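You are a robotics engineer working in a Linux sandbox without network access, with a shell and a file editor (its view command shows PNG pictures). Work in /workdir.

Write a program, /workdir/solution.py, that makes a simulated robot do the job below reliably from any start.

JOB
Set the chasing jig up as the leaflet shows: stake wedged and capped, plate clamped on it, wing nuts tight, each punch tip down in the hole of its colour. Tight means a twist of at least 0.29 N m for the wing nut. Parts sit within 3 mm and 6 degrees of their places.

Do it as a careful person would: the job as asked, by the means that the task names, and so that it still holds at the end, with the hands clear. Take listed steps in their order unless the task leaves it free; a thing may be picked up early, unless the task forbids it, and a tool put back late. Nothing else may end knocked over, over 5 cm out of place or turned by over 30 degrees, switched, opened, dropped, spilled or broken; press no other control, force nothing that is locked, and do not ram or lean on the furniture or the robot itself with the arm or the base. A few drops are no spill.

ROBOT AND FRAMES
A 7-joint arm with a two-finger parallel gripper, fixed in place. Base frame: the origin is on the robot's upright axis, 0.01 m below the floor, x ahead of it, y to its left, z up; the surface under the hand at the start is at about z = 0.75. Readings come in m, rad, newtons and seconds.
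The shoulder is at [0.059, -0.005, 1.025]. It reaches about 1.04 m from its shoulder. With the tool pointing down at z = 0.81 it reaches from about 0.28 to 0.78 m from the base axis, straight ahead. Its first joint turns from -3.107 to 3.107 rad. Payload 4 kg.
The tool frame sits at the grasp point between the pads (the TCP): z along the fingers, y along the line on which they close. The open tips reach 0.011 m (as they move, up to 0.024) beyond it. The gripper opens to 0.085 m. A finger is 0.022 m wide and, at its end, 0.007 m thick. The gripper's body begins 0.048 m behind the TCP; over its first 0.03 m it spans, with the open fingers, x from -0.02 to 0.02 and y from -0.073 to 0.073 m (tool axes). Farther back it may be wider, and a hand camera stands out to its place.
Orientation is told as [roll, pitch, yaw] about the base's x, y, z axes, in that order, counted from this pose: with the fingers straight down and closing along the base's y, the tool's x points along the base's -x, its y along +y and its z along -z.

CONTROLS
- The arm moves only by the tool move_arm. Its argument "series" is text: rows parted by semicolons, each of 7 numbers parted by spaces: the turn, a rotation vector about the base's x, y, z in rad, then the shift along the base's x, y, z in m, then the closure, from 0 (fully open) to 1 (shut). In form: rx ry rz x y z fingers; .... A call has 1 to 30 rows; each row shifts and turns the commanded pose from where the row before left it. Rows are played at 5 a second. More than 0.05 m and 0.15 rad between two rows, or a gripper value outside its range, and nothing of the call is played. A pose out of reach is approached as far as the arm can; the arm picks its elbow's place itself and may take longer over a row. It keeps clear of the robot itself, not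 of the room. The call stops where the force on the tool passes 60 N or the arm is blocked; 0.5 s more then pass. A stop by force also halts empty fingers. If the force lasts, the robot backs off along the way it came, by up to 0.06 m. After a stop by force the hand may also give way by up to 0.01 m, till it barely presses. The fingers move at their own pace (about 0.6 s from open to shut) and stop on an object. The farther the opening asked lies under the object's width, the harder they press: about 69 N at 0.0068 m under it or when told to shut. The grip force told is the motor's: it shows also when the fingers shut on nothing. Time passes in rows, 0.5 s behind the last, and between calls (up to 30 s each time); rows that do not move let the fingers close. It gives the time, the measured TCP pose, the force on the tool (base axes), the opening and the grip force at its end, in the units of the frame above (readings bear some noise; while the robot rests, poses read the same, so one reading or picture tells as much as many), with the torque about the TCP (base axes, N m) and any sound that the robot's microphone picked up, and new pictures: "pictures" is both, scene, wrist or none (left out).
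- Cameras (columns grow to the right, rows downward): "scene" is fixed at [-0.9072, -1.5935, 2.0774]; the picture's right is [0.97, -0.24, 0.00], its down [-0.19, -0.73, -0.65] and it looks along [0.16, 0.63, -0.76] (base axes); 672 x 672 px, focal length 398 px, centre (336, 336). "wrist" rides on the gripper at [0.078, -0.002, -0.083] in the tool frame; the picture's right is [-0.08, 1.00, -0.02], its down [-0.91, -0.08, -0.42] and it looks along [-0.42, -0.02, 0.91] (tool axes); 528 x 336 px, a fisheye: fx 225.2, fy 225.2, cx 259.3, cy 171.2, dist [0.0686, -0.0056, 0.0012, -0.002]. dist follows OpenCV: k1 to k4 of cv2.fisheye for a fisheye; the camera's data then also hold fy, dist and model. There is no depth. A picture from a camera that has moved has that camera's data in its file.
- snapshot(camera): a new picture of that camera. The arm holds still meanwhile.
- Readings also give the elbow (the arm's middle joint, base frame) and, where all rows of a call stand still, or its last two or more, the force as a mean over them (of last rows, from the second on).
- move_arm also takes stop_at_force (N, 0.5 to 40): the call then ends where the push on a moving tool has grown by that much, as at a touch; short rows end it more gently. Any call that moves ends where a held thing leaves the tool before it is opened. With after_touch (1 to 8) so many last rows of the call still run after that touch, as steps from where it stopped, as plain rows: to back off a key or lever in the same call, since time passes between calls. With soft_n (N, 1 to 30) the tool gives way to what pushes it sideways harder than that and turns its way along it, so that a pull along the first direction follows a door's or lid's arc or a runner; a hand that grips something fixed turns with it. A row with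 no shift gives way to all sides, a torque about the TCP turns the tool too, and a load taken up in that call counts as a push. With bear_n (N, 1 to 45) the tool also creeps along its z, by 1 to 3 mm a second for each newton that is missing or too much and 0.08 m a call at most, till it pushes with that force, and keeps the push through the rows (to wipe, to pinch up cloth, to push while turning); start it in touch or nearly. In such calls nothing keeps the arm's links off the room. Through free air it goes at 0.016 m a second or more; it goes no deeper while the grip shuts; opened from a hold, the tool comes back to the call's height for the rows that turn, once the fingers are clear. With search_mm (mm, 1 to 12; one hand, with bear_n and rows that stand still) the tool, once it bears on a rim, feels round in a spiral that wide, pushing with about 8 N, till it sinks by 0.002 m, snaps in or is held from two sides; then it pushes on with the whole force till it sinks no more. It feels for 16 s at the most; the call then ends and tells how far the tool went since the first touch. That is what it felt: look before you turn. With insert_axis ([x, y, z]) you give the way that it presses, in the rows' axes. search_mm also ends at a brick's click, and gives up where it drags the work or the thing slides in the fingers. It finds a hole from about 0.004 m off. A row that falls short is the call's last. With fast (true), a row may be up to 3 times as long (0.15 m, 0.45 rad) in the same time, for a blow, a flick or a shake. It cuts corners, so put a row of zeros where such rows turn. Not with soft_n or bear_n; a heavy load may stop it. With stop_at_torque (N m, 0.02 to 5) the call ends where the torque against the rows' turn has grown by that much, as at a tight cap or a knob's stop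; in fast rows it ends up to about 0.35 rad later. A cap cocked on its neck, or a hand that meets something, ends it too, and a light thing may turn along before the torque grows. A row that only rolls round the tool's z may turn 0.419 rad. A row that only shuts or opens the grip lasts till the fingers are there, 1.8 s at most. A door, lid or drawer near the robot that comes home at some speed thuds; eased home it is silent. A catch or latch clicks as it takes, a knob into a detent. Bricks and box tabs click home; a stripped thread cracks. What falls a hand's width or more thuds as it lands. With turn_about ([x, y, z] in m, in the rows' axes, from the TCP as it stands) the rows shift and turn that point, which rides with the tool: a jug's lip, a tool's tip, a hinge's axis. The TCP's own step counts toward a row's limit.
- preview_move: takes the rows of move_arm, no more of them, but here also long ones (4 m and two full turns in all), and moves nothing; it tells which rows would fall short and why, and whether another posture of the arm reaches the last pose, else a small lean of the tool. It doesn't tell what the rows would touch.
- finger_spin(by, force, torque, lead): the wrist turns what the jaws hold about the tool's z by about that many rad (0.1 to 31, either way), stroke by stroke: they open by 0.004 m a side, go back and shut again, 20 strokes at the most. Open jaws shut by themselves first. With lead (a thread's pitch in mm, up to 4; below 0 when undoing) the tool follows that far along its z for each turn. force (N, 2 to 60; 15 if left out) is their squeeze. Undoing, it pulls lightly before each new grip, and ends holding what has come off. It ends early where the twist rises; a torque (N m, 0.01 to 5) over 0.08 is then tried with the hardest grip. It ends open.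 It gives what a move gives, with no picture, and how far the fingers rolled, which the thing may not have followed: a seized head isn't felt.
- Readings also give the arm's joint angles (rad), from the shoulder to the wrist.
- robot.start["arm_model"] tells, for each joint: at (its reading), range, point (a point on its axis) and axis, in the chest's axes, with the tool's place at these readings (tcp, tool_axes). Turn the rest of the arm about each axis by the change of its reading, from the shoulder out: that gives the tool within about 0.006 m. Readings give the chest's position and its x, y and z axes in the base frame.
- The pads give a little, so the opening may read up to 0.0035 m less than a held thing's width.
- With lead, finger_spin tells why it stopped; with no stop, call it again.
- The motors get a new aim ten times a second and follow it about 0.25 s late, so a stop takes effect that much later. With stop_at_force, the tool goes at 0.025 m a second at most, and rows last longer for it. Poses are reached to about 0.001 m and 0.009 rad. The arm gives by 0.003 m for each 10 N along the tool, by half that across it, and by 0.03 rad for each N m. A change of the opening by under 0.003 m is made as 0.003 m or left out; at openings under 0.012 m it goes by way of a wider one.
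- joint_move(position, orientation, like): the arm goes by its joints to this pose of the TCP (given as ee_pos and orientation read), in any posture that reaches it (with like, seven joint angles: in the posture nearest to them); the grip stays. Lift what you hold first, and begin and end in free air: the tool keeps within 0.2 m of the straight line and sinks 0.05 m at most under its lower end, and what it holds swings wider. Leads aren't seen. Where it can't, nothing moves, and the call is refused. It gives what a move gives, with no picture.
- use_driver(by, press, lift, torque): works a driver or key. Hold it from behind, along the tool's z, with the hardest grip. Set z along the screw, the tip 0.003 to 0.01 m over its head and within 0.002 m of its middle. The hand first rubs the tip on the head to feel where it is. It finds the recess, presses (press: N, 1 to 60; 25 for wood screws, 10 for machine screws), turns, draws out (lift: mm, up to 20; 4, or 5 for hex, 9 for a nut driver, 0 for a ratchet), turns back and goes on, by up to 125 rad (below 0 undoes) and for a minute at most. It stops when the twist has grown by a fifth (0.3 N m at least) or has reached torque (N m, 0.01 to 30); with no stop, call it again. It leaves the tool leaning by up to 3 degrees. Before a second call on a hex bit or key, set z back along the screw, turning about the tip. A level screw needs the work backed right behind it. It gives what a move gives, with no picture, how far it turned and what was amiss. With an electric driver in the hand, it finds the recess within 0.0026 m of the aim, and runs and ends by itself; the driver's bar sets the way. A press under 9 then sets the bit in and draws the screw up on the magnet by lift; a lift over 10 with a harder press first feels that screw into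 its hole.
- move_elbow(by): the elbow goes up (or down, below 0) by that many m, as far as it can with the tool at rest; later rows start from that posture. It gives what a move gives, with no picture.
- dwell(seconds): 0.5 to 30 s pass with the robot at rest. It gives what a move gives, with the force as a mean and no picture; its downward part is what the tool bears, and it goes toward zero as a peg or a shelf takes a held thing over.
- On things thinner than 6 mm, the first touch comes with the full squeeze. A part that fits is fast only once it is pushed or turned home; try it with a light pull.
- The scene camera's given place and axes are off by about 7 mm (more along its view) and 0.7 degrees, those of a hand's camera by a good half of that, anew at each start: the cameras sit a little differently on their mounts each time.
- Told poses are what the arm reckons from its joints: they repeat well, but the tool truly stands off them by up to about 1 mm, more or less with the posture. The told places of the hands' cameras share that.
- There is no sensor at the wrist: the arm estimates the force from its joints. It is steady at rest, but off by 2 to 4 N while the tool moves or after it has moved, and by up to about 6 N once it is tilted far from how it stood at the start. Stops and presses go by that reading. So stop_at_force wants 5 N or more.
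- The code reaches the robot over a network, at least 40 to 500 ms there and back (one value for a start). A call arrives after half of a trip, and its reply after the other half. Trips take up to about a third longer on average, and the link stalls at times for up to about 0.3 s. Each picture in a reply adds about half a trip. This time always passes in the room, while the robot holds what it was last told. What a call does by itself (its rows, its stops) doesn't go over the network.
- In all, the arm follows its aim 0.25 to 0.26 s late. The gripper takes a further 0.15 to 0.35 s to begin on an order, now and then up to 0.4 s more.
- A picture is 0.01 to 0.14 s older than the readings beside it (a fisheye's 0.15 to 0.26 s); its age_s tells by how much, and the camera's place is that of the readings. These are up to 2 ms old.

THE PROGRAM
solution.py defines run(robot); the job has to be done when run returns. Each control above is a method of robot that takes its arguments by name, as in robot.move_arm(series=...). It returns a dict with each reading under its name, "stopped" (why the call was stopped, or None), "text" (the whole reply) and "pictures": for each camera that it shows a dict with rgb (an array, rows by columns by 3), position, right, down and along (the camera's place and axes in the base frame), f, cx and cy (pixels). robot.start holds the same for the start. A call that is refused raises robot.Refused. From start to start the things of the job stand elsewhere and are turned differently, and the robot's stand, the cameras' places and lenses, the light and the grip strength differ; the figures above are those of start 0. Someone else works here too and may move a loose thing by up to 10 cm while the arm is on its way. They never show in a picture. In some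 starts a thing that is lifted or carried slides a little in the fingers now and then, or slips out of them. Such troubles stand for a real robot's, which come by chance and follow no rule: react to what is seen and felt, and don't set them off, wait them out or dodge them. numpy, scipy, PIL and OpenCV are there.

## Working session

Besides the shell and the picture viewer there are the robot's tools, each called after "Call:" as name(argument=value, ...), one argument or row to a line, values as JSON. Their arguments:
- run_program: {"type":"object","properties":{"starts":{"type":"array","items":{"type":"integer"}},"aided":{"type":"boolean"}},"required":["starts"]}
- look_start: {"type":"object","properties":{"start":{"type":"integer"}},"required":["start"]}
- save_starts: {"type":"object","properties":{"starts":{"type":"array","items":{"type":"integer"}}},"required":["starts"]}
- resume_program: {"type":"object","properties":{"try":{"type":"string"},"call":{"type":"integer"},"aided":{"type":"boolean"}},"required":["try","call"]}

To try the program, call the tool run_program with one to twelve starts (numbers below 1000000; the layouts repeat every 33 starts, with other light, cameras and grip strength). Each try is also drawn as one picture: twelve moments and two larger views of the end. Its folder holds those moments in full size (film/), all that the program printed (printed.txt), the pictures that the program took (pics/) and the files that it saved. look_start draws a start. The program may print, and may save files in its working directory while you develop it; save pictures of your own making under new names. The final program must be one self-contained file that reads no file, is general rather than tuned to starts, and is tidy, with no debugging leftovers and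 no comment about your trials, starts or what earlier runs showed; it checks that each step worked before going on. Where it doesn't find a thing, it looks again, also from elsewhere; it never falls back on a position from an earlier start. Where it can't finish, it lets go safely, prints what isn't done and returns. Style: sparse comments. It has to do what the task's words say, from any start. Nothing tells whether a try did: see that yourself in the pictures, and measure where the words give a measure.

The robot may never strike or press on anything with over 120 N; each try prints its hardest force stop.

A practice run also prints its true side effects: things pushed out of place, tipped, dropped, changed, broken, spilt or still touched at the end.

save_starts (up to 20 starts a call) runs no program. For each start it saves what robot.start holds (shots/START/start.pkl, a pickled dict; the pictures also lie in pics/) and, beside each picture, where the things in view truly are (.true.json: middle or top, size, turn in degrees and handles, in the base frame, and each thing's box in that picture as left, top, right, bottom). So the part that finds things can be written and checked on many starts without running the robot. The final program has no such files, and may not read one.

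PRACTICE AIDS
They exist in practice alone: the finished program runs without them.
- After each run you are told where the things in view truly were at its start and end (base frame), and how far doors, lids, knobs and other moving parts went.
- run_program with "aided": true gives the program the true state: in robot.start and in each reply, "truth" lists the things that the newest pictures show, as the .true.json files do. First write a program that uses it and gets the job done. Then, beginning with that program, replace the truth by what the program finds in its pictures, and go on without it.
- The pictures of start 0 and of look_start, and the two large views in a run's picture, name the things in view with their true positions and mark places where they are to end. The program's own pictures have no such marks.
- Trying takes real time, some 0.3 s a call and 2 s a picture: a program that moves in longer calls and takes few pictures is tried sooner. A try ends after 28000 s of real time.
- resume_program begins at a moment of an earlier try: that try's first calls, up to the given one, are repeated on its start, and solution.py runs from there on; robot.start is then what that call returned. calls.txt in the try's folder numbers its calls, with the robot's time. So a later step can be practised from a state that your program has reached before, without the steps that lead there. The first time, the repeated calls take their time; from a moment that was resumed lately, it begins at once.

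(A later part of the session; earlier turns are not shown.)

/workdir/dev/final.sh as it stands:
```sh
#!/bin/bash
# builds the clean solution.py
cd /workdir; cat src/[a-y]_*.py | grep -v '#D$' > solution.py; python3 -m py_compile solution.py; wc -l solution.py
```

```bash
cd /workdir && dev/final.sh && sed -n 1,560p solution.py
```

```text
1943 solution.py
"""Sets up the chasing jig: stake, wedge, cap, plate, dogs, wing nuts, punches.

Everything is found with the wrist camera by fitting shape models to its pictures.
Lengths are in metres; shapes are written in millimetres at scale 1.
"""
import collections
import contextlib
import copy
import functools
import itertools

import cv2
import numpy as np
from scipy import ndimage
from scipy.optimize import linear_sum_assignment
from scipy.spatial import ConvexHull
from scipy.spatial.transform import Rotation

MM = 0.001
DEG = np.pi / 180
EX, EY, EZ = np.eye(3)
TOOL_DOWN = np.diag([-1.0, 1.0, -1.0])


# ---------------------------------------------------------------- poses

def rot(vector):
    return cv2.Rodrigues(np.asarray(vector, float))[0]


def rotvec(matrix):
    return Rotation.from_matrix(matrix[:3, :3]).as_rotvec()


def pose(p=(0, 0, 0), R=np.eye(3)):
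    T = np.eye(4)
    T[:3, :3], T[:3, 3] = R, p
    return T


def flat(p, yaw=0.0):
    return pose(p, rot(EZ * yaw))


def inv(T):
    return pose(-T[:3, :3].T @ T[:3, 3], T[:3, :3].T)


def apply(T, points):
    return np.asarray(points, float) @ T[:3, :3].T + T[:3, 3]


def shifted(T, by):
    return pose(T[:3, 3] + by, T[:3, :3])


def turned(T, vector, about):
    R = rot(vector)
    return pose(about + R @ (T[:3, 3] - about), R @ T[:3, :3])


def yaw_of(T):
    return np.arctan2(T[1, 0], T[0, 0])


def upright(T):
    return T[2, 2] > 0.9


def heading(angle):
    return np.array([np.cos(angle), np.sin(angle), 0.0])


def bearing(v):
    return np.arctan2(v[1], v[0])


def wrap(angle, period=2 * np.pi):
    return (angle + period / 2) % period - period / 2


def norm(v):
    return np.linalg.norm(v, axis=-1)


def unit(v):
    return v / (norm(v)[..., None] + 1e-12)


def hand(yaw, pitch=0.0, roll=0.0):
    """Tool axes with the camera looking along yaw; pitch swings the fingers that way."""
    return rot(EZ * yaw) @ rot(EX * roll) @ rot(-EY * pitch) @ TOOL_DOWN


# ---------------------------------------------------------------- shapes

def circle(radius, x=0.0, y=0.0, n=24):
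    a = (np.arange(n) + 0.5) * 2 * np.pi / n
    return np.c_[np.cos(a), np.sin(a)] * radius / np.cos(np.pi / n) + [x, y]


def rect(x0, x1, y0, y1):
    return np.array([[x0, y0], [x1, y0], [x1, y1], [x0, y1]], float)


def lifted(outline, z):
    return np.c_[outline, np.broadcast_to(z, len(outline))]


class Shape:
    """Convex solids, and points on their edges with the faces that meet there."""

    def __init__(self, step, mm):
        self.step, self.mm, self.rows, self.corners, self.planes = step, mm, [], [], []

    def edge(self, a, b, face1, face2, smooth=False):
        n = max(1, int(round(norm(b - a) / self.step)))
        for t in (np.arange(n) + 0.5) / n:
            self.rows.append(np.r_[(a + t * (b - a)) * self.mm, unit(b - a), face1, face2, smooth])

    def solid(self, corners):
        self.corners.append(corners * self.mm)
        self.planes.append(np.unique(ConvexHull(corners * self.mm).equations.round(7), axis=0))

    def prism(self, outline, z0, z1, T=np.eye(4), smooth=False, foot=True, top=True, hollow=False, taper=1.0):
        low, high = apply(T, lifted(outline * taper, z0)), apply(T, lifted(outline, z1))
        up = T[:3, 2]
        sides = unit(np.cross(low - np.roll(low, 1, axis=0), high - low))
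        for i in range(len(low)):
            if top:
                self.edge(high[i - 1], high[i], sides[i], up, smooth)
            if foot:
                self.edge(low[i - 1], low[i], sides[i], -up, smooth)
            self.edge(low[i - 1], high[i - 1], sides[i - 1], sides[i], smooth)
        if not hollow:
            self.solid(np.vstack([low, high]))

    def mark(self, outline, z, T=np.eye(4)):
        loop = apply(T, lifted(outline, z))
        for i in range(len(loop)):
            self.edge(loop[i - 1], loop[i], T[:3, 2], T[:3, 2])

    def belt(self, outline, z):
        loop = lifted(outline, z)
        for i in range(len(loop)):
            side = unit(np.cross(loop[i] - loop[i - 1], EZ))
            self.edge(loop[i - 1], loop[i], side, side)

    def finish(self):
        rows = np.array(self.rows)
        self.points, self.tangents, self.face1, self.face2 = np.split(rows[:, :12], 4, axis=1)
        self.smooth = rows[:, 12] > 0

    def contains(self, points):
        return np.any([(points @ planes[:, :3].T + planes[:, 3] < 0).all(axis=1) for planes in self.planes], axis=0)

    def hides(self, points, eye):
        hidden = np.zeros(len(points), bool)
        for planes in self.planes:
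            depth = points @ planes[:, :3].T + planes[:, 3] + 0.2 * MM
            rate = (eye - points) @ planes[:, :3].T
            t = -depth / np.where(np.abs(rate) < 1e-12, 1e-12, rate)
            enter = np.where(rate < 0, t, 0).max(axis=1)
            leave = np.where(rate >= 0, t, 1).min(axis=1)
            hidden |= enter < leave
        return hidden

    def visible(self, eye):
        to_eye = unit(eye - self.points)
        a, b = (to_eye * self.face1).sum(1), (to_eye * self.face2).sum(1)
        outline = a * b < 0
        index = np.flatnonzero(outline | (~self.smooth & (np.minimum(a, b) > 0.12)))
        index = index[~self.hides(self.points[index], eye)]
        return index, outline[index]


def finger_outlines(gap):
    """Outlines (y, z in mm, tool frame) and half widths of the links of one finger."""
    a = np.arctan2(37, 44) - np.arcsin((gap / MM / 2 - 5.7) / 57.5)
    c, s = np.cos(a), np.sin(a)
    y, tip = gap / MM / 2, 44 * c + 37 * s - 33
    ky, kz = 30.6 + 31.5 * c + 3.7 * s, -83.5 + 31.5 * s - 3.7 * c
    return [
        ([(y, tip), (y + 7.5, tip), (y + 7.5, tip - 38), (y, tip - 38)], 11),
        ([(y + 7, tip - 4), (y + 14, tip - 20), (y + 14, tip - 45), (y + 7, tip - 45)], 8),
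        ([(y + 1, tip - 39), (y + 14, tip - 38), (y + 30, tip - 46), (ky + 7, kz + 3),
          (ky + 5, kz - 6), (30, -90), (7, -78)], 19.5),
    ]


def gripper_solids(gap):
    solids = [np.array(list(itertools.product((-30, 30), (-38, 38), (-63, -75)))) * MM]
    for outline, half in finger_outlines(gap):
        for side in (-1, 1):
            solids.append(np.array([(x, side * y, z) for y, z in outline for x in (-half, half)]) * MM)
    return solids


# ---------------------------------------------------------------- models

ORIGIN = (0, 0, 0)
FRONT = pose(R=np.array([[0, 0, -1], [-1, 0, 0], [0, 1, 0]]))
SIDE = pose(R=rot(EX * np.pi / 2))
POSTS = [flat(ORIGIN, k * 120 * DEG) for k in range(3)]
HOLES = [(-50.6 + 44.7 * k, -158.3) for k in range(4)]
BOARD_TOP, BLOCK_TOP, RACK_TOP, POST_TOP, STUD_TOP = 23.1, 82.4, 71.9, 131.1, 154.5
BLOCK, STUD, SLOT_FLOOR = 38.9, 95.3, 44


def draw_jig(shape):
    shape.prism(rect(-96.7, 134.8, -184.1, 130.1), 0, BOARD_TOP)
    shape.prism(rect(-BLOCK, BLOCK, -BLOCK, BLOCK), BOARD_TOP, BLOCK_TOP)
    shape.mark(rect(-9.8, 9.8, -11.8, 11.8), BLOCK_TOP)
    shape.mark(rect(-6.2, 6.2, SLOT_FLOOR, 60.4), BLOCK, FRONT)
    post = np.array([(82.2, BOARD_TOP), (118.1, BOARD_TOP), (118.1, POST_TOP), (84.6, POST_TOP), (82.2, 126)])
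    for T in POSTS:
        shape.prism(post, -12.3, 12.3, T @ SIDE)
        shape.prism(circle(3.1, STUD, n=12), POST_TOP, STUD_TOP, T, smooth=True, foot=False)
    shape.prism(rect(-69.4, 102.7, -175.5, -141.1), BOARD_TOP, RACK_TOP)
    for x, y in HOLES:
        shape.mark(circle(14.2, x, y, 16), RACK_TOP)
        shape.mark(circle(6.8, x, y, 12), RACK_TOP)
    for x, y in rect(-83, 121, -170, 116):
        shape.solid(np.vstack([lifted(circle(9, x, y, 6), z) for z in (BOARD_TOP, BOARD_TOP + 7)]))


def draw_stake(shape):
    shape.prism(circle(24, n=36), 50.4, 73.2, smooth=True)
    shape.prism(rect(-9.8, 9.8, -11.6, 11.6), 0, 50.4, top=False)
    for yaw in (0, np.pi):
        shape.mark(rect(-6.5, 6.5, 10.8, 29.2), 9.8, flat(ORIGIN, yaw) @ FRONT)


def draw_wedge(shape):
    shape.prism(np.array([(-60.5, 0), (60.5, 0), (60.5, 9.8), (-60.5, 19.2)]), -5.8, 5.8, SIDE)


def draw_cap(shape):
    shape.prism(circle(28.2, n=48), 0, 16.3, smooth=True)


def draw_plate(shape):
    shape.prism(circle(79.2, n=64), 17, 18.4, smooth=True, hollow=True)
    floor, rim = circle(51, n=12), circle(78, n=12)
    shape.solid(np.vstack([lifted(floor, z) for z in (0, 1.4)]))
    for i in range(12):
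        shape.solid(np.vstack([lifted(ring[[i - 1, i]], z + dz) for ring, z in ((floor, 0), (rim, 17)) for dz in (0, 1.3)]))


def draw_dog(shape):
    half = [(-25.7, 4.6), (-15.3, 10.5), (22.9, 10.5)]
    shape.prism(np.array([(x, -y) for x, y in half] + half[::-1]), 0, 9.8)
    shape.mark(circle(4.2, n=14), 9.8)
    shape.mark(circle(2.6, 15.3, n=10), 9.8)


def draw_nut(shape):
    shape.prism(circle(7.4), 0, 10.6, smooth=True)
    shape.mark(circle(7.4), 10.6)
    shape.mark(circle(3.3, n=14), 10.6)
    wing = np.array([(6.8, 2.8), (13, 5.5), (18.4, 10.2), (19.2, 14), (18.7, 18.3), (16, 19.8), (11.8, 19), (6.8, 10.6)])
    for yaw in (0, np.pi):
        shape.prism(wing, -1.7, 1.7, flat(ORIGIN, yaw) @ FRONT, smooth=True)


def draw_punch(shape):
    shape.prism(circle(5.9), 0, 24, smooth=True, top=False, taper=0.25)
    shape.prism(circle(5.9), 24, 94.2, smooth=True, foot=False)
    for z in (24, 65.5, 88.5):
        shape.belt(circle(6.1), z)


def draw_stand(shape):
    shape.prism(rect(-89.5, 89.5, -29, 29), 0, 50.5)


def draw_keeper(shape):
    shape.prism(rect(-38.5, 38.5, -38.5, 38.5), 0, 38)


class Kind:
    """A kind of thing. A rest is a tilt and a spin that it can lie at, and the turn after which it looks the same."""

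    def __init__(self, name, count, draw, step, rests):
        self.name, self.count, self.draw, self.step, self.angles = name, count, draw, step, np.array(rests) * DEG

    def resize(self, scale):
        self.mm = scale * MM
        self.shape = Shape(self.step, self.mm)
        self.draw(self.shape)
        self.shape.finish()
        self.corners = np.vstack(self.shape.corners)
        self.hull = np.vstack([self.corners, self.shape.points[::3]])
        self.middle = (self.corners.min(axis=0) + self.corners.max(axis=0)) / 2
        self.radius = norm(self.corners - self.middle).max()
        self.rests = [(resting(self, rot(EY * tilt) @ rot(EZ * spin)), period) for tilt, spin, period in self.angles]


def resting(kind, R, spot=ORIGIN):
    """The pose of a thing with these axes that touches the level of a spot, with its middle above it."""
    return pose(spot - np.r_[(R @ kind.middle)[:2], (kind.corners @ R[2]).min()], R)


JIG = Kind("jig", 1, draw_jig, 6, [])
STAKE = Kind("stake", 1, draw_stake, 2, [(0, 0, 0), (74.3, 0, 360), (76.2, 90, 360), (79, 40, 360), (79, -40, 360),
                                         (90, 0, 360), (90, 60, 360), (90, -60, 360), (180, 0, 90)])
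WEDGE = Kind("wedge", 1, draw_wedge, 3, [(0, 0, 360)])
CAP = Kind("cap", 1, draw_cap, 3, [(0, 0, 0)])
PLATE = Kind("plate", 1, draw_plate, 6, [(0, 0, 0)])
DOG = Kind("dog", 3, draw_dog, 2, [(0, 0, 360), (90, 90, 360)])
NUT = Kind("wing nut", 3, draw_nut, 1.5, [(0, 0, 180), (90, 0, 360), (90, 17, 360), (90, -17, 360), (121, 0, 360)])
PUNCH = Kind("punch", 4, draw_punch, 2, [(90, 0, 360)])
STAND = Kind("punch stand", 1, draw_stand, 6, [(0, 0, 180)])
KEEPER = Kind("keeper", 1, draw_keeper, 6, [(0, 0, 90), (90, 0, 180)])
KINDS = [JIG, STAKE, WEDGE, CAP, PLATE, DOG, NUT, PUNCH, STAND, KEEPER]


class Thing:
    def __init__(self, kind, T):
        self.kind, self.T, self.moves, self.hole = kind, T, 0, None

    @property
    def middle(self):
        return apply(self.T, self.kind.middle)

    @property
    def floor(self):
        return apply(self.T, self.kind.corners)[:, 2].min()


def solids_of(things, level=0.0):
    """The corners of those solids of some things that reach above a level."""
    solids = [apply(thing.T, corners) for thing in things for corners in thing.kind.shape.corners]
    return [solid for solid in solids if solid[:, 2].max() > level]


def unhidden(things):
    """A test for which points an eye sees past these things."""
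    def keep(points, eye):
        seen = np.ones(len(points), bool)
        for thing in things:
            back = inv(thing.T)
            seen &= ~thing.kind.shape.hides(apply(back, points), apply(back, eye))
        return seen
    return keep


# ---------------------------------------------------------------- pictures

def sample(image, uv):
    """Bilinear samples of an image at an array of pixel positions."""
    spots = uv.reshape(-1, 2).astype(np.float32)
    grid = np.vstack([spots, np.zeros((1024 - len(spots) % 1024, 2), np.float32)]).reshape(-1, 1024, 2)
    values = cv2.remap(image, grid, None, cv2.INTER_LINEAR)
    return values.reshape(-1, *image.shape[2:])[:len(spots)].reshape(uv.shape[:-1] + image.shape[2:])


def disc(radius):
    return cv2.getStructuringElement(cv2.MORPH_ELLIPSE, (2 * radius + 1,) * 2)


def chroma(rgb):
    """Log ratios red/green and blue/green."""
    logs = np.log(np.asarray(rgb, np.float32) + 4)
    return logs[..., ::2] - logs[..., 1:2]


def edge_field(rgb):
    """Per pixel, the direction of the edge as a doubled angle from the first axis; clear edges have length 1."""
    image = cv2.GaussianBlur(np.dstack([np.log(rgb[..., 1] + 4), 2 * chroma(rgb)]), (0, 0), 0.7)
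    dx, dy = np.gradient(image, axis=(0, 1))
    tensor = np.dstack([(dy * dy - dx * dx).sum(2), (-2 * dx * dy).sum(2), (dx * dx + dy * dy).sum(2)])
    tensor = cv2.GaussianBlur(tensor, (0, 0), 0.7)
    return tensor[..., :2] / (tensor[..., 2:] + 0.003)


class Optics:
    """What all views share: the correction (shift, turn) of the camera's told place, and the table top's chroma."""

    def __init__(self):
        self.mount, self.green = np.zeros(6), np.zeros(2)


class View:
    """A picture of the wrist camera."""

    def __init__(self, picture, tool, gap, optics):
        u, _, vt = np.linalg.svd(np.array([picture["right"], picture["down"], picture["along"]]).T)
        self.told = pose(picture["position"], u @ vt)
        self.tool, self.gap, self.optics = tool, gap, optics
        self.focal = np.array([picture["f"], picture["fy"]])
        self.centre = np.array([picture["cx"], picture["cy"]]) - 0.5
        self.lens = np.r_[np.asarray(picture["dist"])[::-1], 1.0]
        self.rgb = np.asarray(picture["rgb"], np.float32)

    def camera(self, mount=None):
        mount = self.optics.mount if mount is None else mount
        return self.told @ pose(mount[:3], rot(mount[3:6]))

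    @property
    def eye(self):
        return self.camera()[:3, 3]

    def project(self, points, mount=None):
        q = apply(inv(self.camera(mount)), points)
        r = np.hypot(q[..., 0], q[..., 1]) + 1e-12
        angle = np.minimum(np.arctan2(r, q[..., 2]), 1.5)
        return q[..., :2] * (angle * np.polyval(self.lens, angle ** 2) / r)[..., None] * self.focal + self.centre

    def rays(self, uv):
        m = (np.asarray(uv, float) - self.centre) / self.focal
        angle = radius = np.minimum(norm(m), 1.45)
        for _ in range(8):
            angle = radius / np.polyval(self.lens, angle ** 2)
        local = np.concatenate([unit(m) * np.sin(angle)[..., None], np.cos(angle)[..., None]], axis=-1)
        return local @ self.camera()[:3, :3].T

    def on_level(self, uv, z):
        rays, eye = self.rays(uv), self.eye
        return eye + rays * ((z - eye[2]) / np.minimum(rays[..., 2], -1e-3))[..., None]

    def cover(self, solids, grow=0):
        """Mask of the pixels that these convex solids cover."""
        mask = np.zeros(self.rgb.shape[:2], np.uint8)
        camera = self.camera()
        steps = np.linspace(0, 1, 8, endpoint=False)[:, None]
        for corners in solids:
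            q = apply(inv(camera), corners)
            if q[:, 2].max() < 0.01:
                continue
            q[:, 2] = np.maximum(q[:, 2], 0.003)
            rim = q[cv2.convexHull((q[:, :2] / q[:, 2:]).astype(np.float32), returnPoints=False)[:, 0]]
            loop = rim[:, None] + steps * (np.roll(rim, -1, axis=0) - rim)[:, None]
            uv = self.project(apply(camera, loop.reshape(-1, 3)))
            cv2.fillPoly(mask, [np.round(uv * 8).astype(np.int32)], 1, shift=3)
        if grow:
            mask = cv2.dilate(mask, disc(grow))
        return mask > 0

    def clear(self):
        rows, cols = np.indices(self.rgb.shape[:2])
        clear = np.hypot(cols - self.centre[0], rows - self.centre[1]) < 254
        clear[:2] = clear[-2:] = clear[:, :2] = clear[:, -2:] = False
        fingers = [apply(self.tool, s) for s in gripper_solids(self.gap)]
        return (clear & ~self.cover(fingers, 3 if self.optics.mount.any() else 16)).astype(np.float32)

    def edges(self):
        return edge_field(self.rgb)

    def table_colour(self):
        """The chroma of the greenest of the large even areas."""
        rgb = cv2.blur(self.rgb, (5, 5))
        colours = chroma(rgb[(self.clear > 0) & (rgb.max(axis=2) < 200)])[::7]
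        colour = np.median(colours[colours[:, 0] < np.percentile(colours[:, 0], 12)], axis=0)
        for _ in range(5):
            colour = np.average(colours, axis=0, weights=(norm(colours - colour) < 0.07) + 1e-9)
        return colour

    def oddness(self):
        """How unlike the table top each pixel is; the top itself stays under about 1."""
        rgb = cv2.GaussianBlur(self.rgb, (0, 0), 0.8)
        tint, light = norm(chroma(rgb) - self.optics.green), np.log(rgb[..., 1] + 4)
        plain = (tint < 0.07) * self.clear + np.float32(1e-4)
        usual = cv2.blur(light * plain, (41, 41)) / cv2.blur(plain, (41, 41))
        return np.minimum(np.hypot(tint / 0.08, (light - usual) / 0.4) + (rgb.min(axis=2) > 210), 4).astype(np.float32)

    def foreign(self, uv):
        return np.clip(sample(self.oddness, uv) - 0.75, 0, 1)

    def trace(self, shape, T, keep=None, mount=None):
        """A shape's visible edge points: their indices, which are outline, their pixels and directions."""
        eye = self.camera(mount)[:3, 3]
        index, outline = shape.visible(apply(np.linalg.inv(T), eye))
        points = apply(T, shape.points[index])
        uv = self.project(points, mount)
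        along = unit(self.project(apply(T, shape.points[index] + shape.tangents[index] * 1e-4), mount) - uv)
        use = (sample(self.clear, uv) > 0.99) & (keep(points, eye) if keep else True)
        return index[use], outline[use], uv[use], along[use]

    def find_edges(self, uv, along, reach):
        """For model edge pixels: the picture's edge nearby, its normal and a weight."""
        normal = along[:, ::-1] * [1, -1]
        offsets = np.arange(-reach - 1, reach + 1.01, 0.5)
        spots = uv[:, None] + offsets[:, None] * normal[:, None]
        profile = sum(sample(self.rgb, spots + k * along[:, None]) for k in (-1, 0, 1)) / 3
        slope = norm(ndimage.gaussian_filter1d(profile, 1.3, axis=1, order=1, mode="nearest")) * 2
        left, middle, right = slope[:, :-2], slope[:, 1:-1], slope[:, 2:]
        offsets = offsets[1:-1]
        merit = np.sqrt(middle) * ((middle >= left) & (middle > right)) * np.exp(-(offsets / reach) ** 2)
        best = np.arange(len(uv)), merit.argmax(axis=1)
        bend = np.minimum(left[best] - 2 * middle[best] + right[best], -1e-6)
        offset = offsets[best[1]] + np.clip(0.25 * (left[best] - right[best]) / bend, -0.5, 0.5)
        weight = np.clip((middle[best] - 2) / 8, 0, 1) * (merit[best] > 0)
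        found = uv + offset[:, None] * normal
        return found, normal, weight * (sample(self.clear, found) > 0.99)


class Fit:
    """Robust least squares of a shape's edges against the edges in some views.

    `place(x)` gives the shape's pose for parameters x, and `spread` how far each is expected to lie
    from its first value. With `calibrate`, the last six parameters are the camera mount.
    """

    def __init__(self, shape, views, place, first, spread, reaches, keep=None, calibrate=False):
        def errors(x):
            T, mount = place(x), x[-6:] if calibrate else None
            return np.concatenate([((view.project(apply(T, points), mount) - found) * normal).sum(1)
                                   for view, points, found, normal, _ in matches])

        first, spread = np.array(first, float), np.array(spread, float)
        self.x, self.quality = first, 0.0
        for reach in reaches:
            matches = []
            for view in views:
                index, _, uv, along = view.trace(shape, place(self.x), keep, self.x[-6:] if calibrate else None)
                if len(index) > 5:
                    matches.append((view, shape.points[index], *view.find_edges(uv, along, reach)))
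            if not matches:
                break
            strength, misfit = np.concatenate([m[4] for m in matches]), errors(self.x)
            J = np.array([errors(self.x + d) - misfit for d in np.diag(spread * 1e-4)]).T * 1e4
            step = np.zeros(len(first))
            for tolerance in np.array([1.0, 0.5, 0.3, 0.25]) * reach:
                weight = strength / (1 + ((misfit + J @ step) / tolerance) ** 2) ** 2
                H = J.T @ (J * weight[:, None]) + np.eye(len(first))
                step = -np.linalg.solve(H, J.T @ (weight * misfit) + (self.x - first) / spread)
            self.x = self.x + step * spread
            self.quality = np.mean((np.abs(misfit + J @ step) < 0.8) & (strength > 0.1))
        self.T = place(self.x)


def imprint(shape, T, view, keep):
    """A copy of a shape whose edge points lie exactly where a view shows them."""
    index, _, uv, along = view.trace(shape, T, keep)
    found, _, weight = view.find_edges(uv, along, 2.5)
    index, found, shape = index[weight > 0.3], found[weight > 0.3], copy.deepcopy(shape)
    distances = norm(apply(T, shape.points[index]) - view.eye)
    shape.points[index] = apply(inv(T), view.eye + view.rays(found) * distances[:, None])
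    return shape


def agreement(shape, T, views, keep=None):
    """How well the views show a shape: edge support, contrast with the table top, and warmth of its colour."""
    support, weights, contrast, warmth = [], [], [], []
    for view in views:
        index, outline, uv, along = view.trace(shape, T, keep)
        angle = 2 * np.arctan2(along[:, 0], along[:, 1])
        support.extend((sample(view.edges, uv) * np.c_[np.cos(angle), np.sin(angle)]).sum(1))
        weights.extend(np.where(outline, 1, 0.4))
        normal = along[:, ::-1] * [1, -1]
        bulge = view.project(apply(T, shape.points[index] + (shape.face1 + shape.face2)[index] * 1e-4)) - uv
        out = (2.5 * normal * np.sign((bulge * normal).sum(1))[:, None])[outline]
        contrast.extend(view.foreign(uv[outline] - out) - view.foreign(uv[outline] + 1.4 * out))
        warmth.extend(chroma(sample(view.rgb, uv[outline] - out)) - view.optics.green)
    if len(contrast) < 10:
        return 0.0, 0.0, np.zeros(2)
```

```bash
cd /workdir && sed -n 560,1060p solution.py
```

```text
        return 0.0, 0.0, np.zeros(2)
    return np.average(support, weights=weights), np.mean(contrast), np.median(warmth, axis=0)


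# ---------------------------------------------------------------- finding things

CELL = 2 * MM
# How far the height, roll and tilt of a lying thing may be off its rest.
ROLLING = {NUT: (1e-4, 0.03, 1e-6), STAKE: (3e-4, 0.3, 0.01)}


def level_grid(centre, half, cell):
    steps = np.arange(-round(half / cell), round(half / cell) + 1) * cell
    return centre + steps[:, None, None] * EX + steps[None, :, None] * EY


def peaks(score, size, floor):
    spots = np.argwhere((score == ndimage.maximum_filter(score, size)) & (score > floor))
    return spots[np.argsort(-score[tuple(spots.T)])]


def fill(image, corners, value):
    """Paints the hull of some (row, column) positions."""
    cv2.fillConvexPoly(image, cv2.convexHull(np.round(corners[:, 1::-1] * 16).astype(np.int32)), value, shift=4)


def sized_pose(x):
    return flat(x[:3], x[3]) @ np.diag([x[4], x[4], x[4], 1])


def jig_guesses(view, table):
    """Jig poses (x, y, z, yaw, scale) that put the rack on four dark holes in a row."""
    grid = level_grid(np.r_[view.eye[:2], table + RACK_TOP * MM], 0.42, 1.5 * MM)
    uv = view.project(grid)
    light = np.log(cv2.GaussianBlur(sample(view.rgb, uv).max(axis=2), (0, 0), 1.2) + 10)
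    around = [np.roll(light, step, (0, 1)) for step in np.round(circle(7, n=10)).astype(int)]
    score = (np.min(around, axis=0) - light) * (sample(view.clear, uv) > 0.99)
    holes = grid[tuple(peaks(score, 13, 0.25)[:25].T)]
    for a, b in itertools.permutations(holes, 2):
        scale = norm(b - a) / ((HOLES[3][0] - HOLES[0][0]) * MM)
        if 0.8 < scale < 1.3 and all(norm(holes - a - (b - a) * t).min() < 0.005 for t in (1 / 3, 2 / 3)):
            T = flat(a, bearing(b - a))
            yield np.r_[apply(T, -np.r_[HOLES[0], RACK_TOP] * MM * scale), yaw_of(T), scale]


def features(view, uv):
    return np.dstack([edge_field(sample(view.rgb, uv)), view.foreign(uv)])


def top_view(views, grid, solids, layers=features):
    """Layers on a level grid, blended from the views past some solids, and how well each cell was seen."""
    total, weights = np.zeros(grid.shape, np.float32), np.zeros(grid.shape[:2], np.float32)
    for view in views:
        reach = 1.3 * (view.eye[2] - grid[0, 0, 2])
        rows = np.flatnonzero(np.abs(grid[:, 0, 0] - view.eye[0]) < reach)
        cols = np.flatnonzero(np.abs(grid[0, :, 1] - view.eye[1]) < reach)
        if min(len(rows), len(cols)) < 5:
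            continue
        near = np.s_[rows[0]:rows[-1] + 1, cols[0]:cols[-1] + 1]
        uv, rays = view.project(grid[near]), view.eye - grid[near]
        weight = sample(view.clear * ~view.cover(solids, 1), uv) * (0.3 / norm(rays)) ** 4 * unit(rays)[..., 2] ** 6
        total[near] += weight[..., None] * layers(view, uv)
        weights[near] += weight
    return total / (weights[..., None] + 1e-3), weights


def template(kind, T, size):
    """What `top_view` would show of a thing near the origin."""
    index, _ = kind.shape.visible(apply(inv(T), 2 * EZ))
    spots = np.round(apply(T, kind.shape.points[index])[:, :2] / CELL).astype(int) + size
    angles = 2 * bearing(T[:3, :3] @ kind.shape.tangents[index].T)
    image = np.zeros((2 * size + 1, 2 * size + 1, 3), np.float32)
    np.add.at(image, tuple(spots.T), np.c_[np.cos(angles), np.sin(angles), 0 * angles] / len(index))
    inside = np.zeros(image.shape[:2], np.uint8)
    for corners in kind.shape.corners:
        fill(inside, apply(T, corners) / CELL + size, 1)
    ring = cv2.dilate(inside, disc(3)) - inside
    image[..., 2] = (inside / inside.sum() - ring / ring.sum()) / 2
    return image


def guesses(kind, views, centre, half, known, allowed, count):
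    """Likely poses of a thing that rests at the height of `centre`: for each way it can lie, a few spots and turns."""
    size = int(kind.radius / CELL) + 5
    grid, solids = level_grid(centre, half + size * CELL, CELL), solids_of(known, centre[2] + MM)
    for rest, period in kind.rests:
        index, _ = kind.shape.visible(apply(inv(rest), 2 * EZ))
        seen, _ = top_view(views, grid + EZ * np.median(apply(rest, kind.shape.points[index])[:, 2]), solids)
        yaws = np.linspace(0, period, int(period * min(size / 3, 10)) + 1, endpoint=False)
        patterns = [template(kind, flat(ORIGIN, yaw) @ rest, size) for yaw in yaws]
        spots = peaks(functools.reduce(np.maximum, (cv2.matchTemplate(seen, p, cv2.TM_CCORR) for p in patterns)), size, 0.28)
        for i, j in np.maximum(spots[allowed(grid[tuple(spots.T + size)])][:count] - 5, 0):
            window = seen[i:i + 2 * size + 11, j:j + 2 * size + 11]
            scores = np.array([cv2.matchTemplate(window, p, cv2.TM_CCORR) for p in patterns])
            floor = 0.8 * scores.max()
            while scores.max() > floor:
                k, di, dj = np.unravel_index(scores.argmax(), scores.shape)
                scores[abs(wrap(yaws - yaws[k], period or 1)) < 35 * DEG] = 0
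                yield flat(grid[i + di + size, j + dj + size], yaws[k]) @ rest


def settle(kind, T, views, keep, reaches=(5, 3, 2, 2)):
    """The best fitting pose near T. A thing keeps its height and tilt, unless it lies on a round side."""
    def place(x):
        return shifted(turned(T @ flat(ORIGIN, x[3]), np.cross(EZ, T[:3, 2]) * x[4] + EZ * x[5], middle), x[:3])

    middle = apply(T, kind.middle)
    play = ROLLING[kind] if kind in ROLLING and abs(T[2, 2]) < 0.4 else (1e-4, 1e-6, 1e-6)
    return Fit(kind.shape, views, place, np.zeros(6), [0.005, 0.005, *play, 0.2], reaches, keep).T


def best_views(views, point, count=3):
    clear = [view for view in views if sample(view.clear, view.project(point[None]))[0] > 0.99]
    return sorted(clear, key=lambda view: norm(view.eye - point))[:count]


# ---------------------------------------------------------------- arm

SHOULDER = np.array([0.06, 0.0, 1.025])
UPPER_ARM, FOREARM, WRIST = 0.4208, 0.3143, 0.3095
OPEN = 0.085


class Trouble(Exception):
    """A step did not work."""


class Gone(Trouble):
    """A thing is not where it was."""

    def __init__(self, thing):
        super().__init__(f"the {thing.kind.name} is not where it was")
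        self.thing = thing


def wrist_of(T):
    return T[:3, 3] - T[:3, 2] * WRIST - SHOULDER


def overreach(T):
    """How far the wrist is beyond the distance at which the shoulder still lifts with ease."""
    return max(0.0, norm(wrist_of(T)[:2]) - 0.63)


def wrist_turn(T):
    """Roughly the angle of the last joint."""
    return wrap(bearing(T[:3, 1]) - bearing(T[:3, 3]) + np.pi / 2)


def angle_about(a, b, axis):
    return np.arctan2((np.cross(a, b) * axis).sum(-1), (a * b).sum(-1))


def postures(T):
    """Strain and joint angles for a tool pose, at each swivel of the elbow. From 100 on it can't be taken."""
    w, z = wrist_of(T), T[:3, 2]
    d, swivel, side = norm(w), np.arange(-48, 49, 6) * DEG, unit(np.cross(EZ, w))
    lift = np.arccos(np.clip((UPPER_ARM ** 2 + d ** 2 - FOREARM ** 2) / (2 * UPPER_ARM * d), -1, 0.999))
    out = np.cos(swivel)[:, None] * np.cross(w / d, side) + np.sin(swivel)[:, None] * side
    upper = np.cos(lift) * w / d + np.sin(lift) * out
    fore = unit(w - upper * UPPER_ARM)
    ahead = np.where(upper[:, :2] @ w[:2] < 0, -1, 1)
    axis2, axis4, axis6 = unit(np.cross(EZ, upper)) * ahead[:, None], unit(np.cross(upper, fore)), unit(np.cross(fore, z))
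    q = np.c_[bearing(upper.T * ahead), ahead * np.arccos(upper[:, 2]), -angle_about(axis2, axis4, upper),
              angle_about(upper, fore, axis4), -angle_about(axis4, axis6, fore), angle_about(fore, z, axis6),
              -angle_about(axis6, -T[:3, 1], z)]
    near = np.c_[(q[:, 5] - 1.7) / 0.27, (0.6 - q[:, 5]) / 0.3, (np.abs(q[:, 6]) - 2.55) / 0.4,
                 (np.abs(q[:, 4]) - 1.5) / 0.7, (np.abs(q[:, 0]) - 1.45) / 0.4]
    beyond = (near.max(axis=1) > 1) | (not 0.262 < d < 0.728 or norm(w[:2]) < 0.2)
    return swivel ** 2 * 2 + (np.maximum(near, 0) ** 2).sum(1) + max(0, (d - 0.68) / 0.05) ** 2 + 100 * beyond, q


def strain(T):
    least = postures(T)[0].min()
    return least if least < 100 else np.inf


def posture(T, *later):
    """Joint angles for a pose, with the elbow where it also suits the poses that follow."""
    strains, joints = postures(T)
    return joints[np.argmin(strains + sum(postures(other)[0] for other in later))]


def posture_like(T, joints):
    return min(postures(T)[1], key=lambda q: norm(q - joints))


def tool_at(q):
    T = pose(SHOULDER)
    for turn, bend, length in ((q[0], q[1], UPPER_ARM), (-q[2], q[3], FOREARM), (-q[4], q[5], WRIST)):
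        T = T @ pose(R=rot(EZ * turn) @ rot(EY * bend)) @ pose(EZ * length)
    return T @ flat(ORIGIN, np.pi - q[6])


def level_way(a, b):
    """Postures between two others that keep the tool on an even arc round the base, as far as the joints allow."""
    start, end = tool_at(a)[:3, 3], tool_at(b)[:3, 3]
    turn = EZ * wrap(bearing(end) - bearing(start))
    for t in (0.25, 0.5, 0.75):
        q = a + t * (b - a)
        T = pose(rot(turn * t) @ (start + t * (rot(-turn) @ end - start)), tool_at(q)[:3, :3])
        near = [other for cost, other in zip(*postures(T)) if cost < 100 and norm(other - q) < 1]
        yield min(near, key=lambda other: norm(other - q), default=q)


def raised(T, height):
    """The pose lifted to at least a height, and drawn in as far as the reach then demands."""
    limit, T = max(0.71, norm(wrist_of(T))), shifted(T, EZ * max(0.0, height - T[2, 3]))
    w = wrist_of(T)
    return shifted(T, heading(bearing(w)) * min(0.0, np.sqrt(max(limit ** 2 - w[2] ** 2, 0.0)) - norm(w[:2])))


def above(T, height):
    """The pose lifted to a height, or as near to it as the arm can still hold the tool that way."""
    lifts = (raised(T, z) for z in np.arange(height, T[2, 3], -0.02))
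    return next((high for high in lifts if np.isfinite(strain(high))), T)


def between(A, B, step=0.045, turn=0.14):
    shift, vector = B[:3, 3] - A[:3, 3], rotvec(B[:3, :3] @ A[:3, :3].T)
    n = int(max(1, np.ceil(norm(shift) / step), np.ceil(norm(vector) / turn)))
    return [pose(A[:3, 3] + shift * t, rot(vector * t) @ A[:3, :3]) for t in np.arange(1, n + 1) / n]


def series(start, poses, closure):
    rows = []
    for A, B in zip([start] + poses, poses):
        row = np.r_[rotvec(B[:3, :3] @ A[:3, :3].T), B[:3, 3] - A[:3, 3], closure]
        rows.append(" ".join(f"{v:.6f}" for v in row))
    return "; ".join(rows)


class Arm:
    """The robot's controls, worked with absolute poses. `aim` follows the commanded pose."""

    def __init__(self, robot):
        self.robot, self.closure, self.optics = robot, 0.0, Optics()
        self.note(robot.start)
        self.aim = self.tool

    def note(self, reply):
        self.reply = reply
        self.tool = pose(reply["ee_pos"], Rotation.from_euler("xyz", reply["orientation"]).as_matrix() @ TOOL_DOWN)
        self.gap, self.torque, self.joints = reply["finger_gap"], reply["torque"][2], np.array(reply["joint angles"])
        return reply

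    def play(self, poses, turn=0.148, **options):
        """Moves through the poses; False where it was stopped or fell short."""
        poses = [T for A, B in zip([self.aim] + poses, poses) for T in between(A, B, 0.049, turn)]
        for i in range(0, len(poses), 30):
            part = poses[i:i + 30]
            reply = self.note(self.robot.move_arm(series=series(self.aim, part, self.closure), **options))
            if reply["stopped"] or "out of reach" in reply["text"]:
                self.aim = self.tool
                return False
            self.aim = self.tool if "bear_n" in options else part[-1]
        return True

    def line(self, T, step=0.045, **options):
        if overreach(self.aim) and T[2, 3] > self.aim[2, 3]:
            step = min(step, 0.006)
        return np.allclose(self.aim, T, atol=1e-5) or self.play(between(self.aim, T, step), **options)

    def move(self, by, step=0.02, **options):
        return self.line(shifted(self.aim, by), step, **options)

    def twist(self, angle, rise=0.0, **options):
        """Rolls the downward tool about its own axis, anticlockwise as seen from above."""
        parts = np.linspace(0, 1, int(abs(angle) / 0.4) + 2)[1:]
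        return self.play([self.aim @ flat(-EZ * rise * t, -angle * t) for t in parts], 0.41, **options)

    def settle(self, T):
        """In free air: a fine move from the measured pose, in the whole steps that the arm can make."""
        shift = np.round((T - self.tool)[:3, 3] / MM) * MM
        turn = np.round(rotvec(T[:3, :3] @ self.tool[:3, :3].T) / (0.5 * DEG)) * 0.5 * DEG
        self.aim = self.tool
        if shift.any() or turn.any():
            self.line(shifted(turned(self.tool, turn, self.tool[:3, 3]), shift), 0.01)

    def press(self, goal, way, force, past=0.004, step=0.003):
        """Advances along a way until a little past the goal or until it is held up; gives what is left to go."""
        left = (goal - self.tool)[:3, 3] @ way
        for _ in range(4):
            free = self.move(way * max(0, (goal - self.aim)[:3, 3] @ way + past), step, stop_at_force=force)
            before, left = left, (goal - self.tool)[:3, 3] @ way
            if free or left < 0.001 or before - left < 0.001:
                break
        return left

    def joint_move(self, T, joints):
        """Gives the reply, or None where the move is refused."""
        angles = Rotation.from_matrix(T[:3, :3] @ TOOL_DOWN).as_euler("xyz")
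        with contextlib.suppress(self.robot.Refused):
            self.note(self.robot.joint_move(position=T[:3, 3].tolist(), orientation=angles.tolist(), like=joints.tolist()))
            self.aim = self.tool if self.reply["stopped"] else T
            return self.reply

    def swing(self, joints, T=None):
        """Goes by the joints to a posture, or to the pose T in nearly that posture; at close quarters it feels its way."""
        stops = np.linspace(self.joints, joints, int(abs(joints - self.joints)[:4].max() / 0.9) + 2)
        for a, b in zip(stops, stops[1:]):
            goal = T if T is not None and np.allclose(b, joints) else tool_at(b)
            rows = [*map(tool_at, np.linspace(a, b, 31)[1:-1]), goal]
            while rows and not self.joint_move(goal, b):
                if not self.play(rows[:10], stop_at_force=15):
                    return False
                del rows[:10]
            if self.reply["stopped"]:
                return False
        return True

    def jaws(self, gap):
        closure = float(np.clip(1 - gap / OPEN, 0, 1))
        if closure != self.closure:
            self.closure = closure
            self.play([self.aim])

    def view(self):
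        return View(self.reply["pictures"]["wrist"], self.tool, self.gap, self.optics)

    def look(self):
        self.play([self.aim], pictures="wrist")
        return self.view()


# ---------------------------------------------------------------- the bench

WALL, EASEL, ALIKE = 1.0, 0.34, 0.6
SLOTS = (-64.5, -21.5, 21.5, 64.5)


def opened(mask, radius):
    return cv2.morphologyEx(mask.astype(np.uint8), cv2.MORPH_OPEN, disc(int(radius / CELL))) > 0


def colour_at(points, views, keep):
    """The chroma of the more strongly coloured of the looks that the views had at some points."""
    colours = []
    for view in views:
        uv = view.project(points)
        seen = keep(points, view.eye) & (sample(view.clear, uv) > 0.99)
        if seen.mean() > 0.5:
            colours.append(np.median(chroma(sample(view.rgb, uv[seen])), axis=0) - view.optics.green)
    return np.median(sorted(colours, key=norm)[len(colours) // 2:], axis=0) if colours else np.zeros(2)


def band_colour(punch, views, keep):
    points = apply(punch.T, np.outer([68, 71, 74], EZ) * PUNCH.mm)
    return colour_at(points, [view for view in views if abs(unit(view.eye - points[2]) @ punch.T[:3, 2]) < 0.92], keep)


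def rating(thing, views, keep):
    """From about 0.7 up, the views show the thing there."""
    support, contrast, colour = agreement(thing.kind.shape, thing.T, views, keep)
    if thing.kind is PUNCH:
        band = norm(band_colour(thing, views, keep))
        return support + np.clip(band - 0.35, -0.3, 0.3) * (band > 0 or not upright(thing.T))
    warmth = colour[0] - colour[1]
    off_colour = {STAKE: warmth - 0.25, DOG: warmth - 0.2, CAP: 0.4 - warmth}.get(thing.kind, 0)
    return support + contrast / 2 - np.clip(3 * off_colour, 0, 0.6)


def refined(kind, poses, views, keep):
    """The rating of the thing that fits best near one of some guessed poses, and that thing."""
    things = [Thing(kind, settle(kind, T, views, keep)) for T in poses]
    return max(((rating(thing, views, keep), thing) for thing in things), key=lambda pair: pair[0])


def has_room(thing, others):
    """Whether a thing could be there without sharing its place with another."""
    points = apply(thing.T, thing.kind.shape.points * 0.8 + thing.kind.middle * 0.2)
    return not any(other.kind.shape.contains(apply(inv(other.T), points)).mean() > 0.03 for other in others)


class Bench:
    """What is known of the table: the jig with the parts on it, loose things, and the heights of all else."""

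    def __init__(self, jig, views):
        self.jig, self.z = jig, jig[2, 3]
        self.grid = level_grid(jig[:3, 3], 0.85, CELL)
        self.placed, self.loose = [Thing(JIG, jig)], []
        rings = [apply(jig, lifted(circle(10.5, x, y, 8), RACK_TOP) * JIG.mm) for x, y in HOLES]
        self.ring_colours = unit(np.array([colour_at(ring, views, unhidden(self.placed)) for ring in rings]))
        self.chart(views)

    def others(self, thing=None):
        return [other for other in self.placed + self.loose if other is not thing]

    def file(self, thing, among):
        """Lists a thing among the placed or the loose ones."""
        for things in (self.placed, self.loose):
            things[:] = [other for other in things if other is not thing]
        among.append(thing)

    def cells(self, points):
        return (points[..., :2] - self.grid[0, 0, :2]) / CELL

    def at(self, image, points):
        i, j = np.clip(np.round(self.cells(points)).astype(int), 0, len(image) - 1).T
        return image[i, j]

    def chart(self, views, afresh=True):
        """Maps the table top. Beyond it stands a wall, what is broad slopes like the leaflet, and the rest is low."""
        odd, weight = top_view(views, self.grid, solids_of(self.others()), lambda view, uv: sample(view.oddness, uv)[..., None])
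        covered = cv2.dilate(self.relief(self.others()), disc(4)) > self.z
        odd = self.odd = np.fmin(np.select([covered, weight > 0.004], [0, odd[..., 0]], np.nan), np.nan if afresh else self.odd)
        plain = opened(odd < 1.1, 0.016) | covered
        labels, _ = ndimage.label(plain | (norm(self.grid - apply(self.jig, EX * 0.1)) < 0.34))
        top = np.argwhere(plain & (labels == self.at(labels, self.jig[:3, 3])))
        corners = cv2.boxPoints(cv2.minAreaRect(top.astype(np.float32)))
        self.table, aisle = np.zeros((2, *odd.shape), np.uint8)
        fill(self.table, corners, 1)
        fill(aisle, np.vstack([corners, corners - self.jig[:2, 0] / CELL]), 1)
        odd = np.where(self.table, odd, 0)
        beyond = (ndimage.distance_transform_edt(aisle == 0) * CELL > 0.07) & (norm(self.grid[..., :2]) > 0.6)
        broad, low = opened(~opened(odd < 1.1, 0.008), 0.05), opened(odd > 2.5, 0.012)
        self.bulky = opened(low, 0.02) | broad | beyond
        self.clutter = np.float32(self.z + np.select([beyond, broad, low], [WALL, self.ramp(broad), 0.05]))

    def ramp(self, area):
        """Heights that rise from the front edge of an area behind the jig, more steeply than the leaflet does."""
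        back, side, _ = np.moveaxis(apply(inv(self.jig), self.grid), 2, 0)
        lanes, area = ((side - side.min()) / 0.01).astype(int), area & (back > 0.17)
        front = np.ones(lanes.max() + 1)
        np.minimum.at(front, lanes[area], back[area])
        depth = back - ndimage.minimum_filter(front, 13)[lanes]
        return np.where(depth < 0, 0.1, np.minimum(0.006 + 2 * depth, EASEL))

    def relief(self, things):
        heights = np.zeros(self.grid.shape[:2], np.float32)
        for solid in sorted(solids_of(things), key=lambda solid: solid[:, 2].max()):
            fill(heights, self.cells(solid), solid[:, 2].max())
        return heights

    def likeness(self, punch, views):
        """How like the colour of each hole's ring a punch's band is, from -1 to 1; zeros where no band shows."""
        colour = band_colour(punch, views, unhidden(self.others(punch)))
        return self.ring_colours @ unit(colour) * (norm(colour) > 0.45)

    def match_punches(self, views):
        """Shares the free holes out among the loose punches, and counts those that got one."""
        punches = [thing for thing in self.loose if thing.kind is PUNCH]
        free = [all(thing.hole != hole for thing in self.placed) for hole in range(len(HOLES))]
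        rows = [self.likeness(punch, best_views(views, punch.middle, 8)) * free for punch in punches]
        table = np.reshape(rows, (-1, len(HOLES)))
        holes = {i: hole for i, hole in zip(*linear_sum_assignment(-table.clip(0))) if table[i, hole] > ALIKE}
        for i, punch in enumerate(punches):
            punch.hole = holes.get(i)
        return len(holes)

    def find(self, kind, views, centre, half, area, count, known):
        """Ratings and things of a kind that may lie in an area near a point; what is mostly hidden counts for little."""
        keep = unhidden(known)
        for T in guesses(kind, views, centre, half, known, functools.partial(self.at, area), count):
            near = best_views(views, apply(T, kind.middle))
            score, thing = refined(kind, [T], near, keep)
            shown = max((keep(apply(thing.T, kind.hull), view.eye).mean() for view in near), default=0)
            yield score - 2 * max(0, 0.55 - shown), thing

    def sightings(self, thing, views, centre, reach, least):
        """Where a thing may be, on any level patch near a point, the likeliest first."""
        known, found = self.others(thing), []
        relief, near = np.maximum(self.relief(known), self.z), norm(self.grid[..., :2] - centre[:2]) < reach
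        for z in np.unique(relief[near]):
            if (opened(relief == z, 0.014) & near).any():
                found += [(score + 0.2 * (z > self.z + MM and thing.kind is not PUNCH), seen) for score, seen in
                          self.find(thing.kind, views, np.r_[centre[:2], z], reach, (relief == z) & near, 3, known)]
        found = sorted((pair for pair in found if pair[0] > least and has_room(pair[1], known)), key=lambda pair: -pair[0])
        return [seen for _, seen in found]

    def take_stock(self, views, least):
        """Finds the things on the table, the large ones first; those last seen on top of others make up the number."""
        wanted = {kind: kind.count - sum(thing.kind is kind for thing in self.placed) for kind in KINDS}
        perched = [(least + 0.01, thing) for thing in self.loose if thing.floor > self.z + 0.015]
        self.loose, left = [], dict(wanted)
        for group in ((PLATE, STAND, KEEPER), (CAP, STAKE), (WEDGE, DOG, NUT), (PUNCH,)):
            self.chart(views)
            area = cv2.dilate(self.table, np.ones((121, 121))) if PLATE in group else self.table
            area = (area > 0) & (self.relief(self.others()) < self.z) & ~(self.bulky & (NUT in group or PUNCH in group))
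            found = [pair for kind in group if left[kind] > 0
                     for pair in self.find(kind, views, self.jig[:3, 3], 0.7, area, left[kind] + 4, self.others())]
            found += [(score, thing) for score, thing in perched if thing.kind in group]
            for score, thing in sorted(found, key=lambda pair: -pair[0]):
                if score > least and left[thing.kind] > 0 and has_room(thing, self.others()):
                    left[thing.kind] -= 1
                    self.loose.append(thing)
                    if thing.kind is STAND:
                        self.loose += [Thing(PUNCH, thing.T @ pose(np.array([x, 0, 6]) * STAND.mm)) for x in SLOTS]
            left[PUNCH] = wanted[PUNCH] - self.match_punches(views)
        self.chart(views)


# ---------------------------------------------------------------- grasps and clearance

ALL_ROUND = np.arange(0, 360, 15) * DEG
ANY, ACROSS, ALONG = [heading(angle) for angle in ALL_ROUND], (EY, -EY), (EX, -EX)
PLATE_SLOPE = 20 * DEG

# A grip: its cost, the point between the pads, the closing lines, the width there, how far the tips should
# reach past the point and how far below it they may, and whether it suits the thing's place in the jig.
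Grip = collections.namedtuple("Grip", "cost point lines width depth room final")
```

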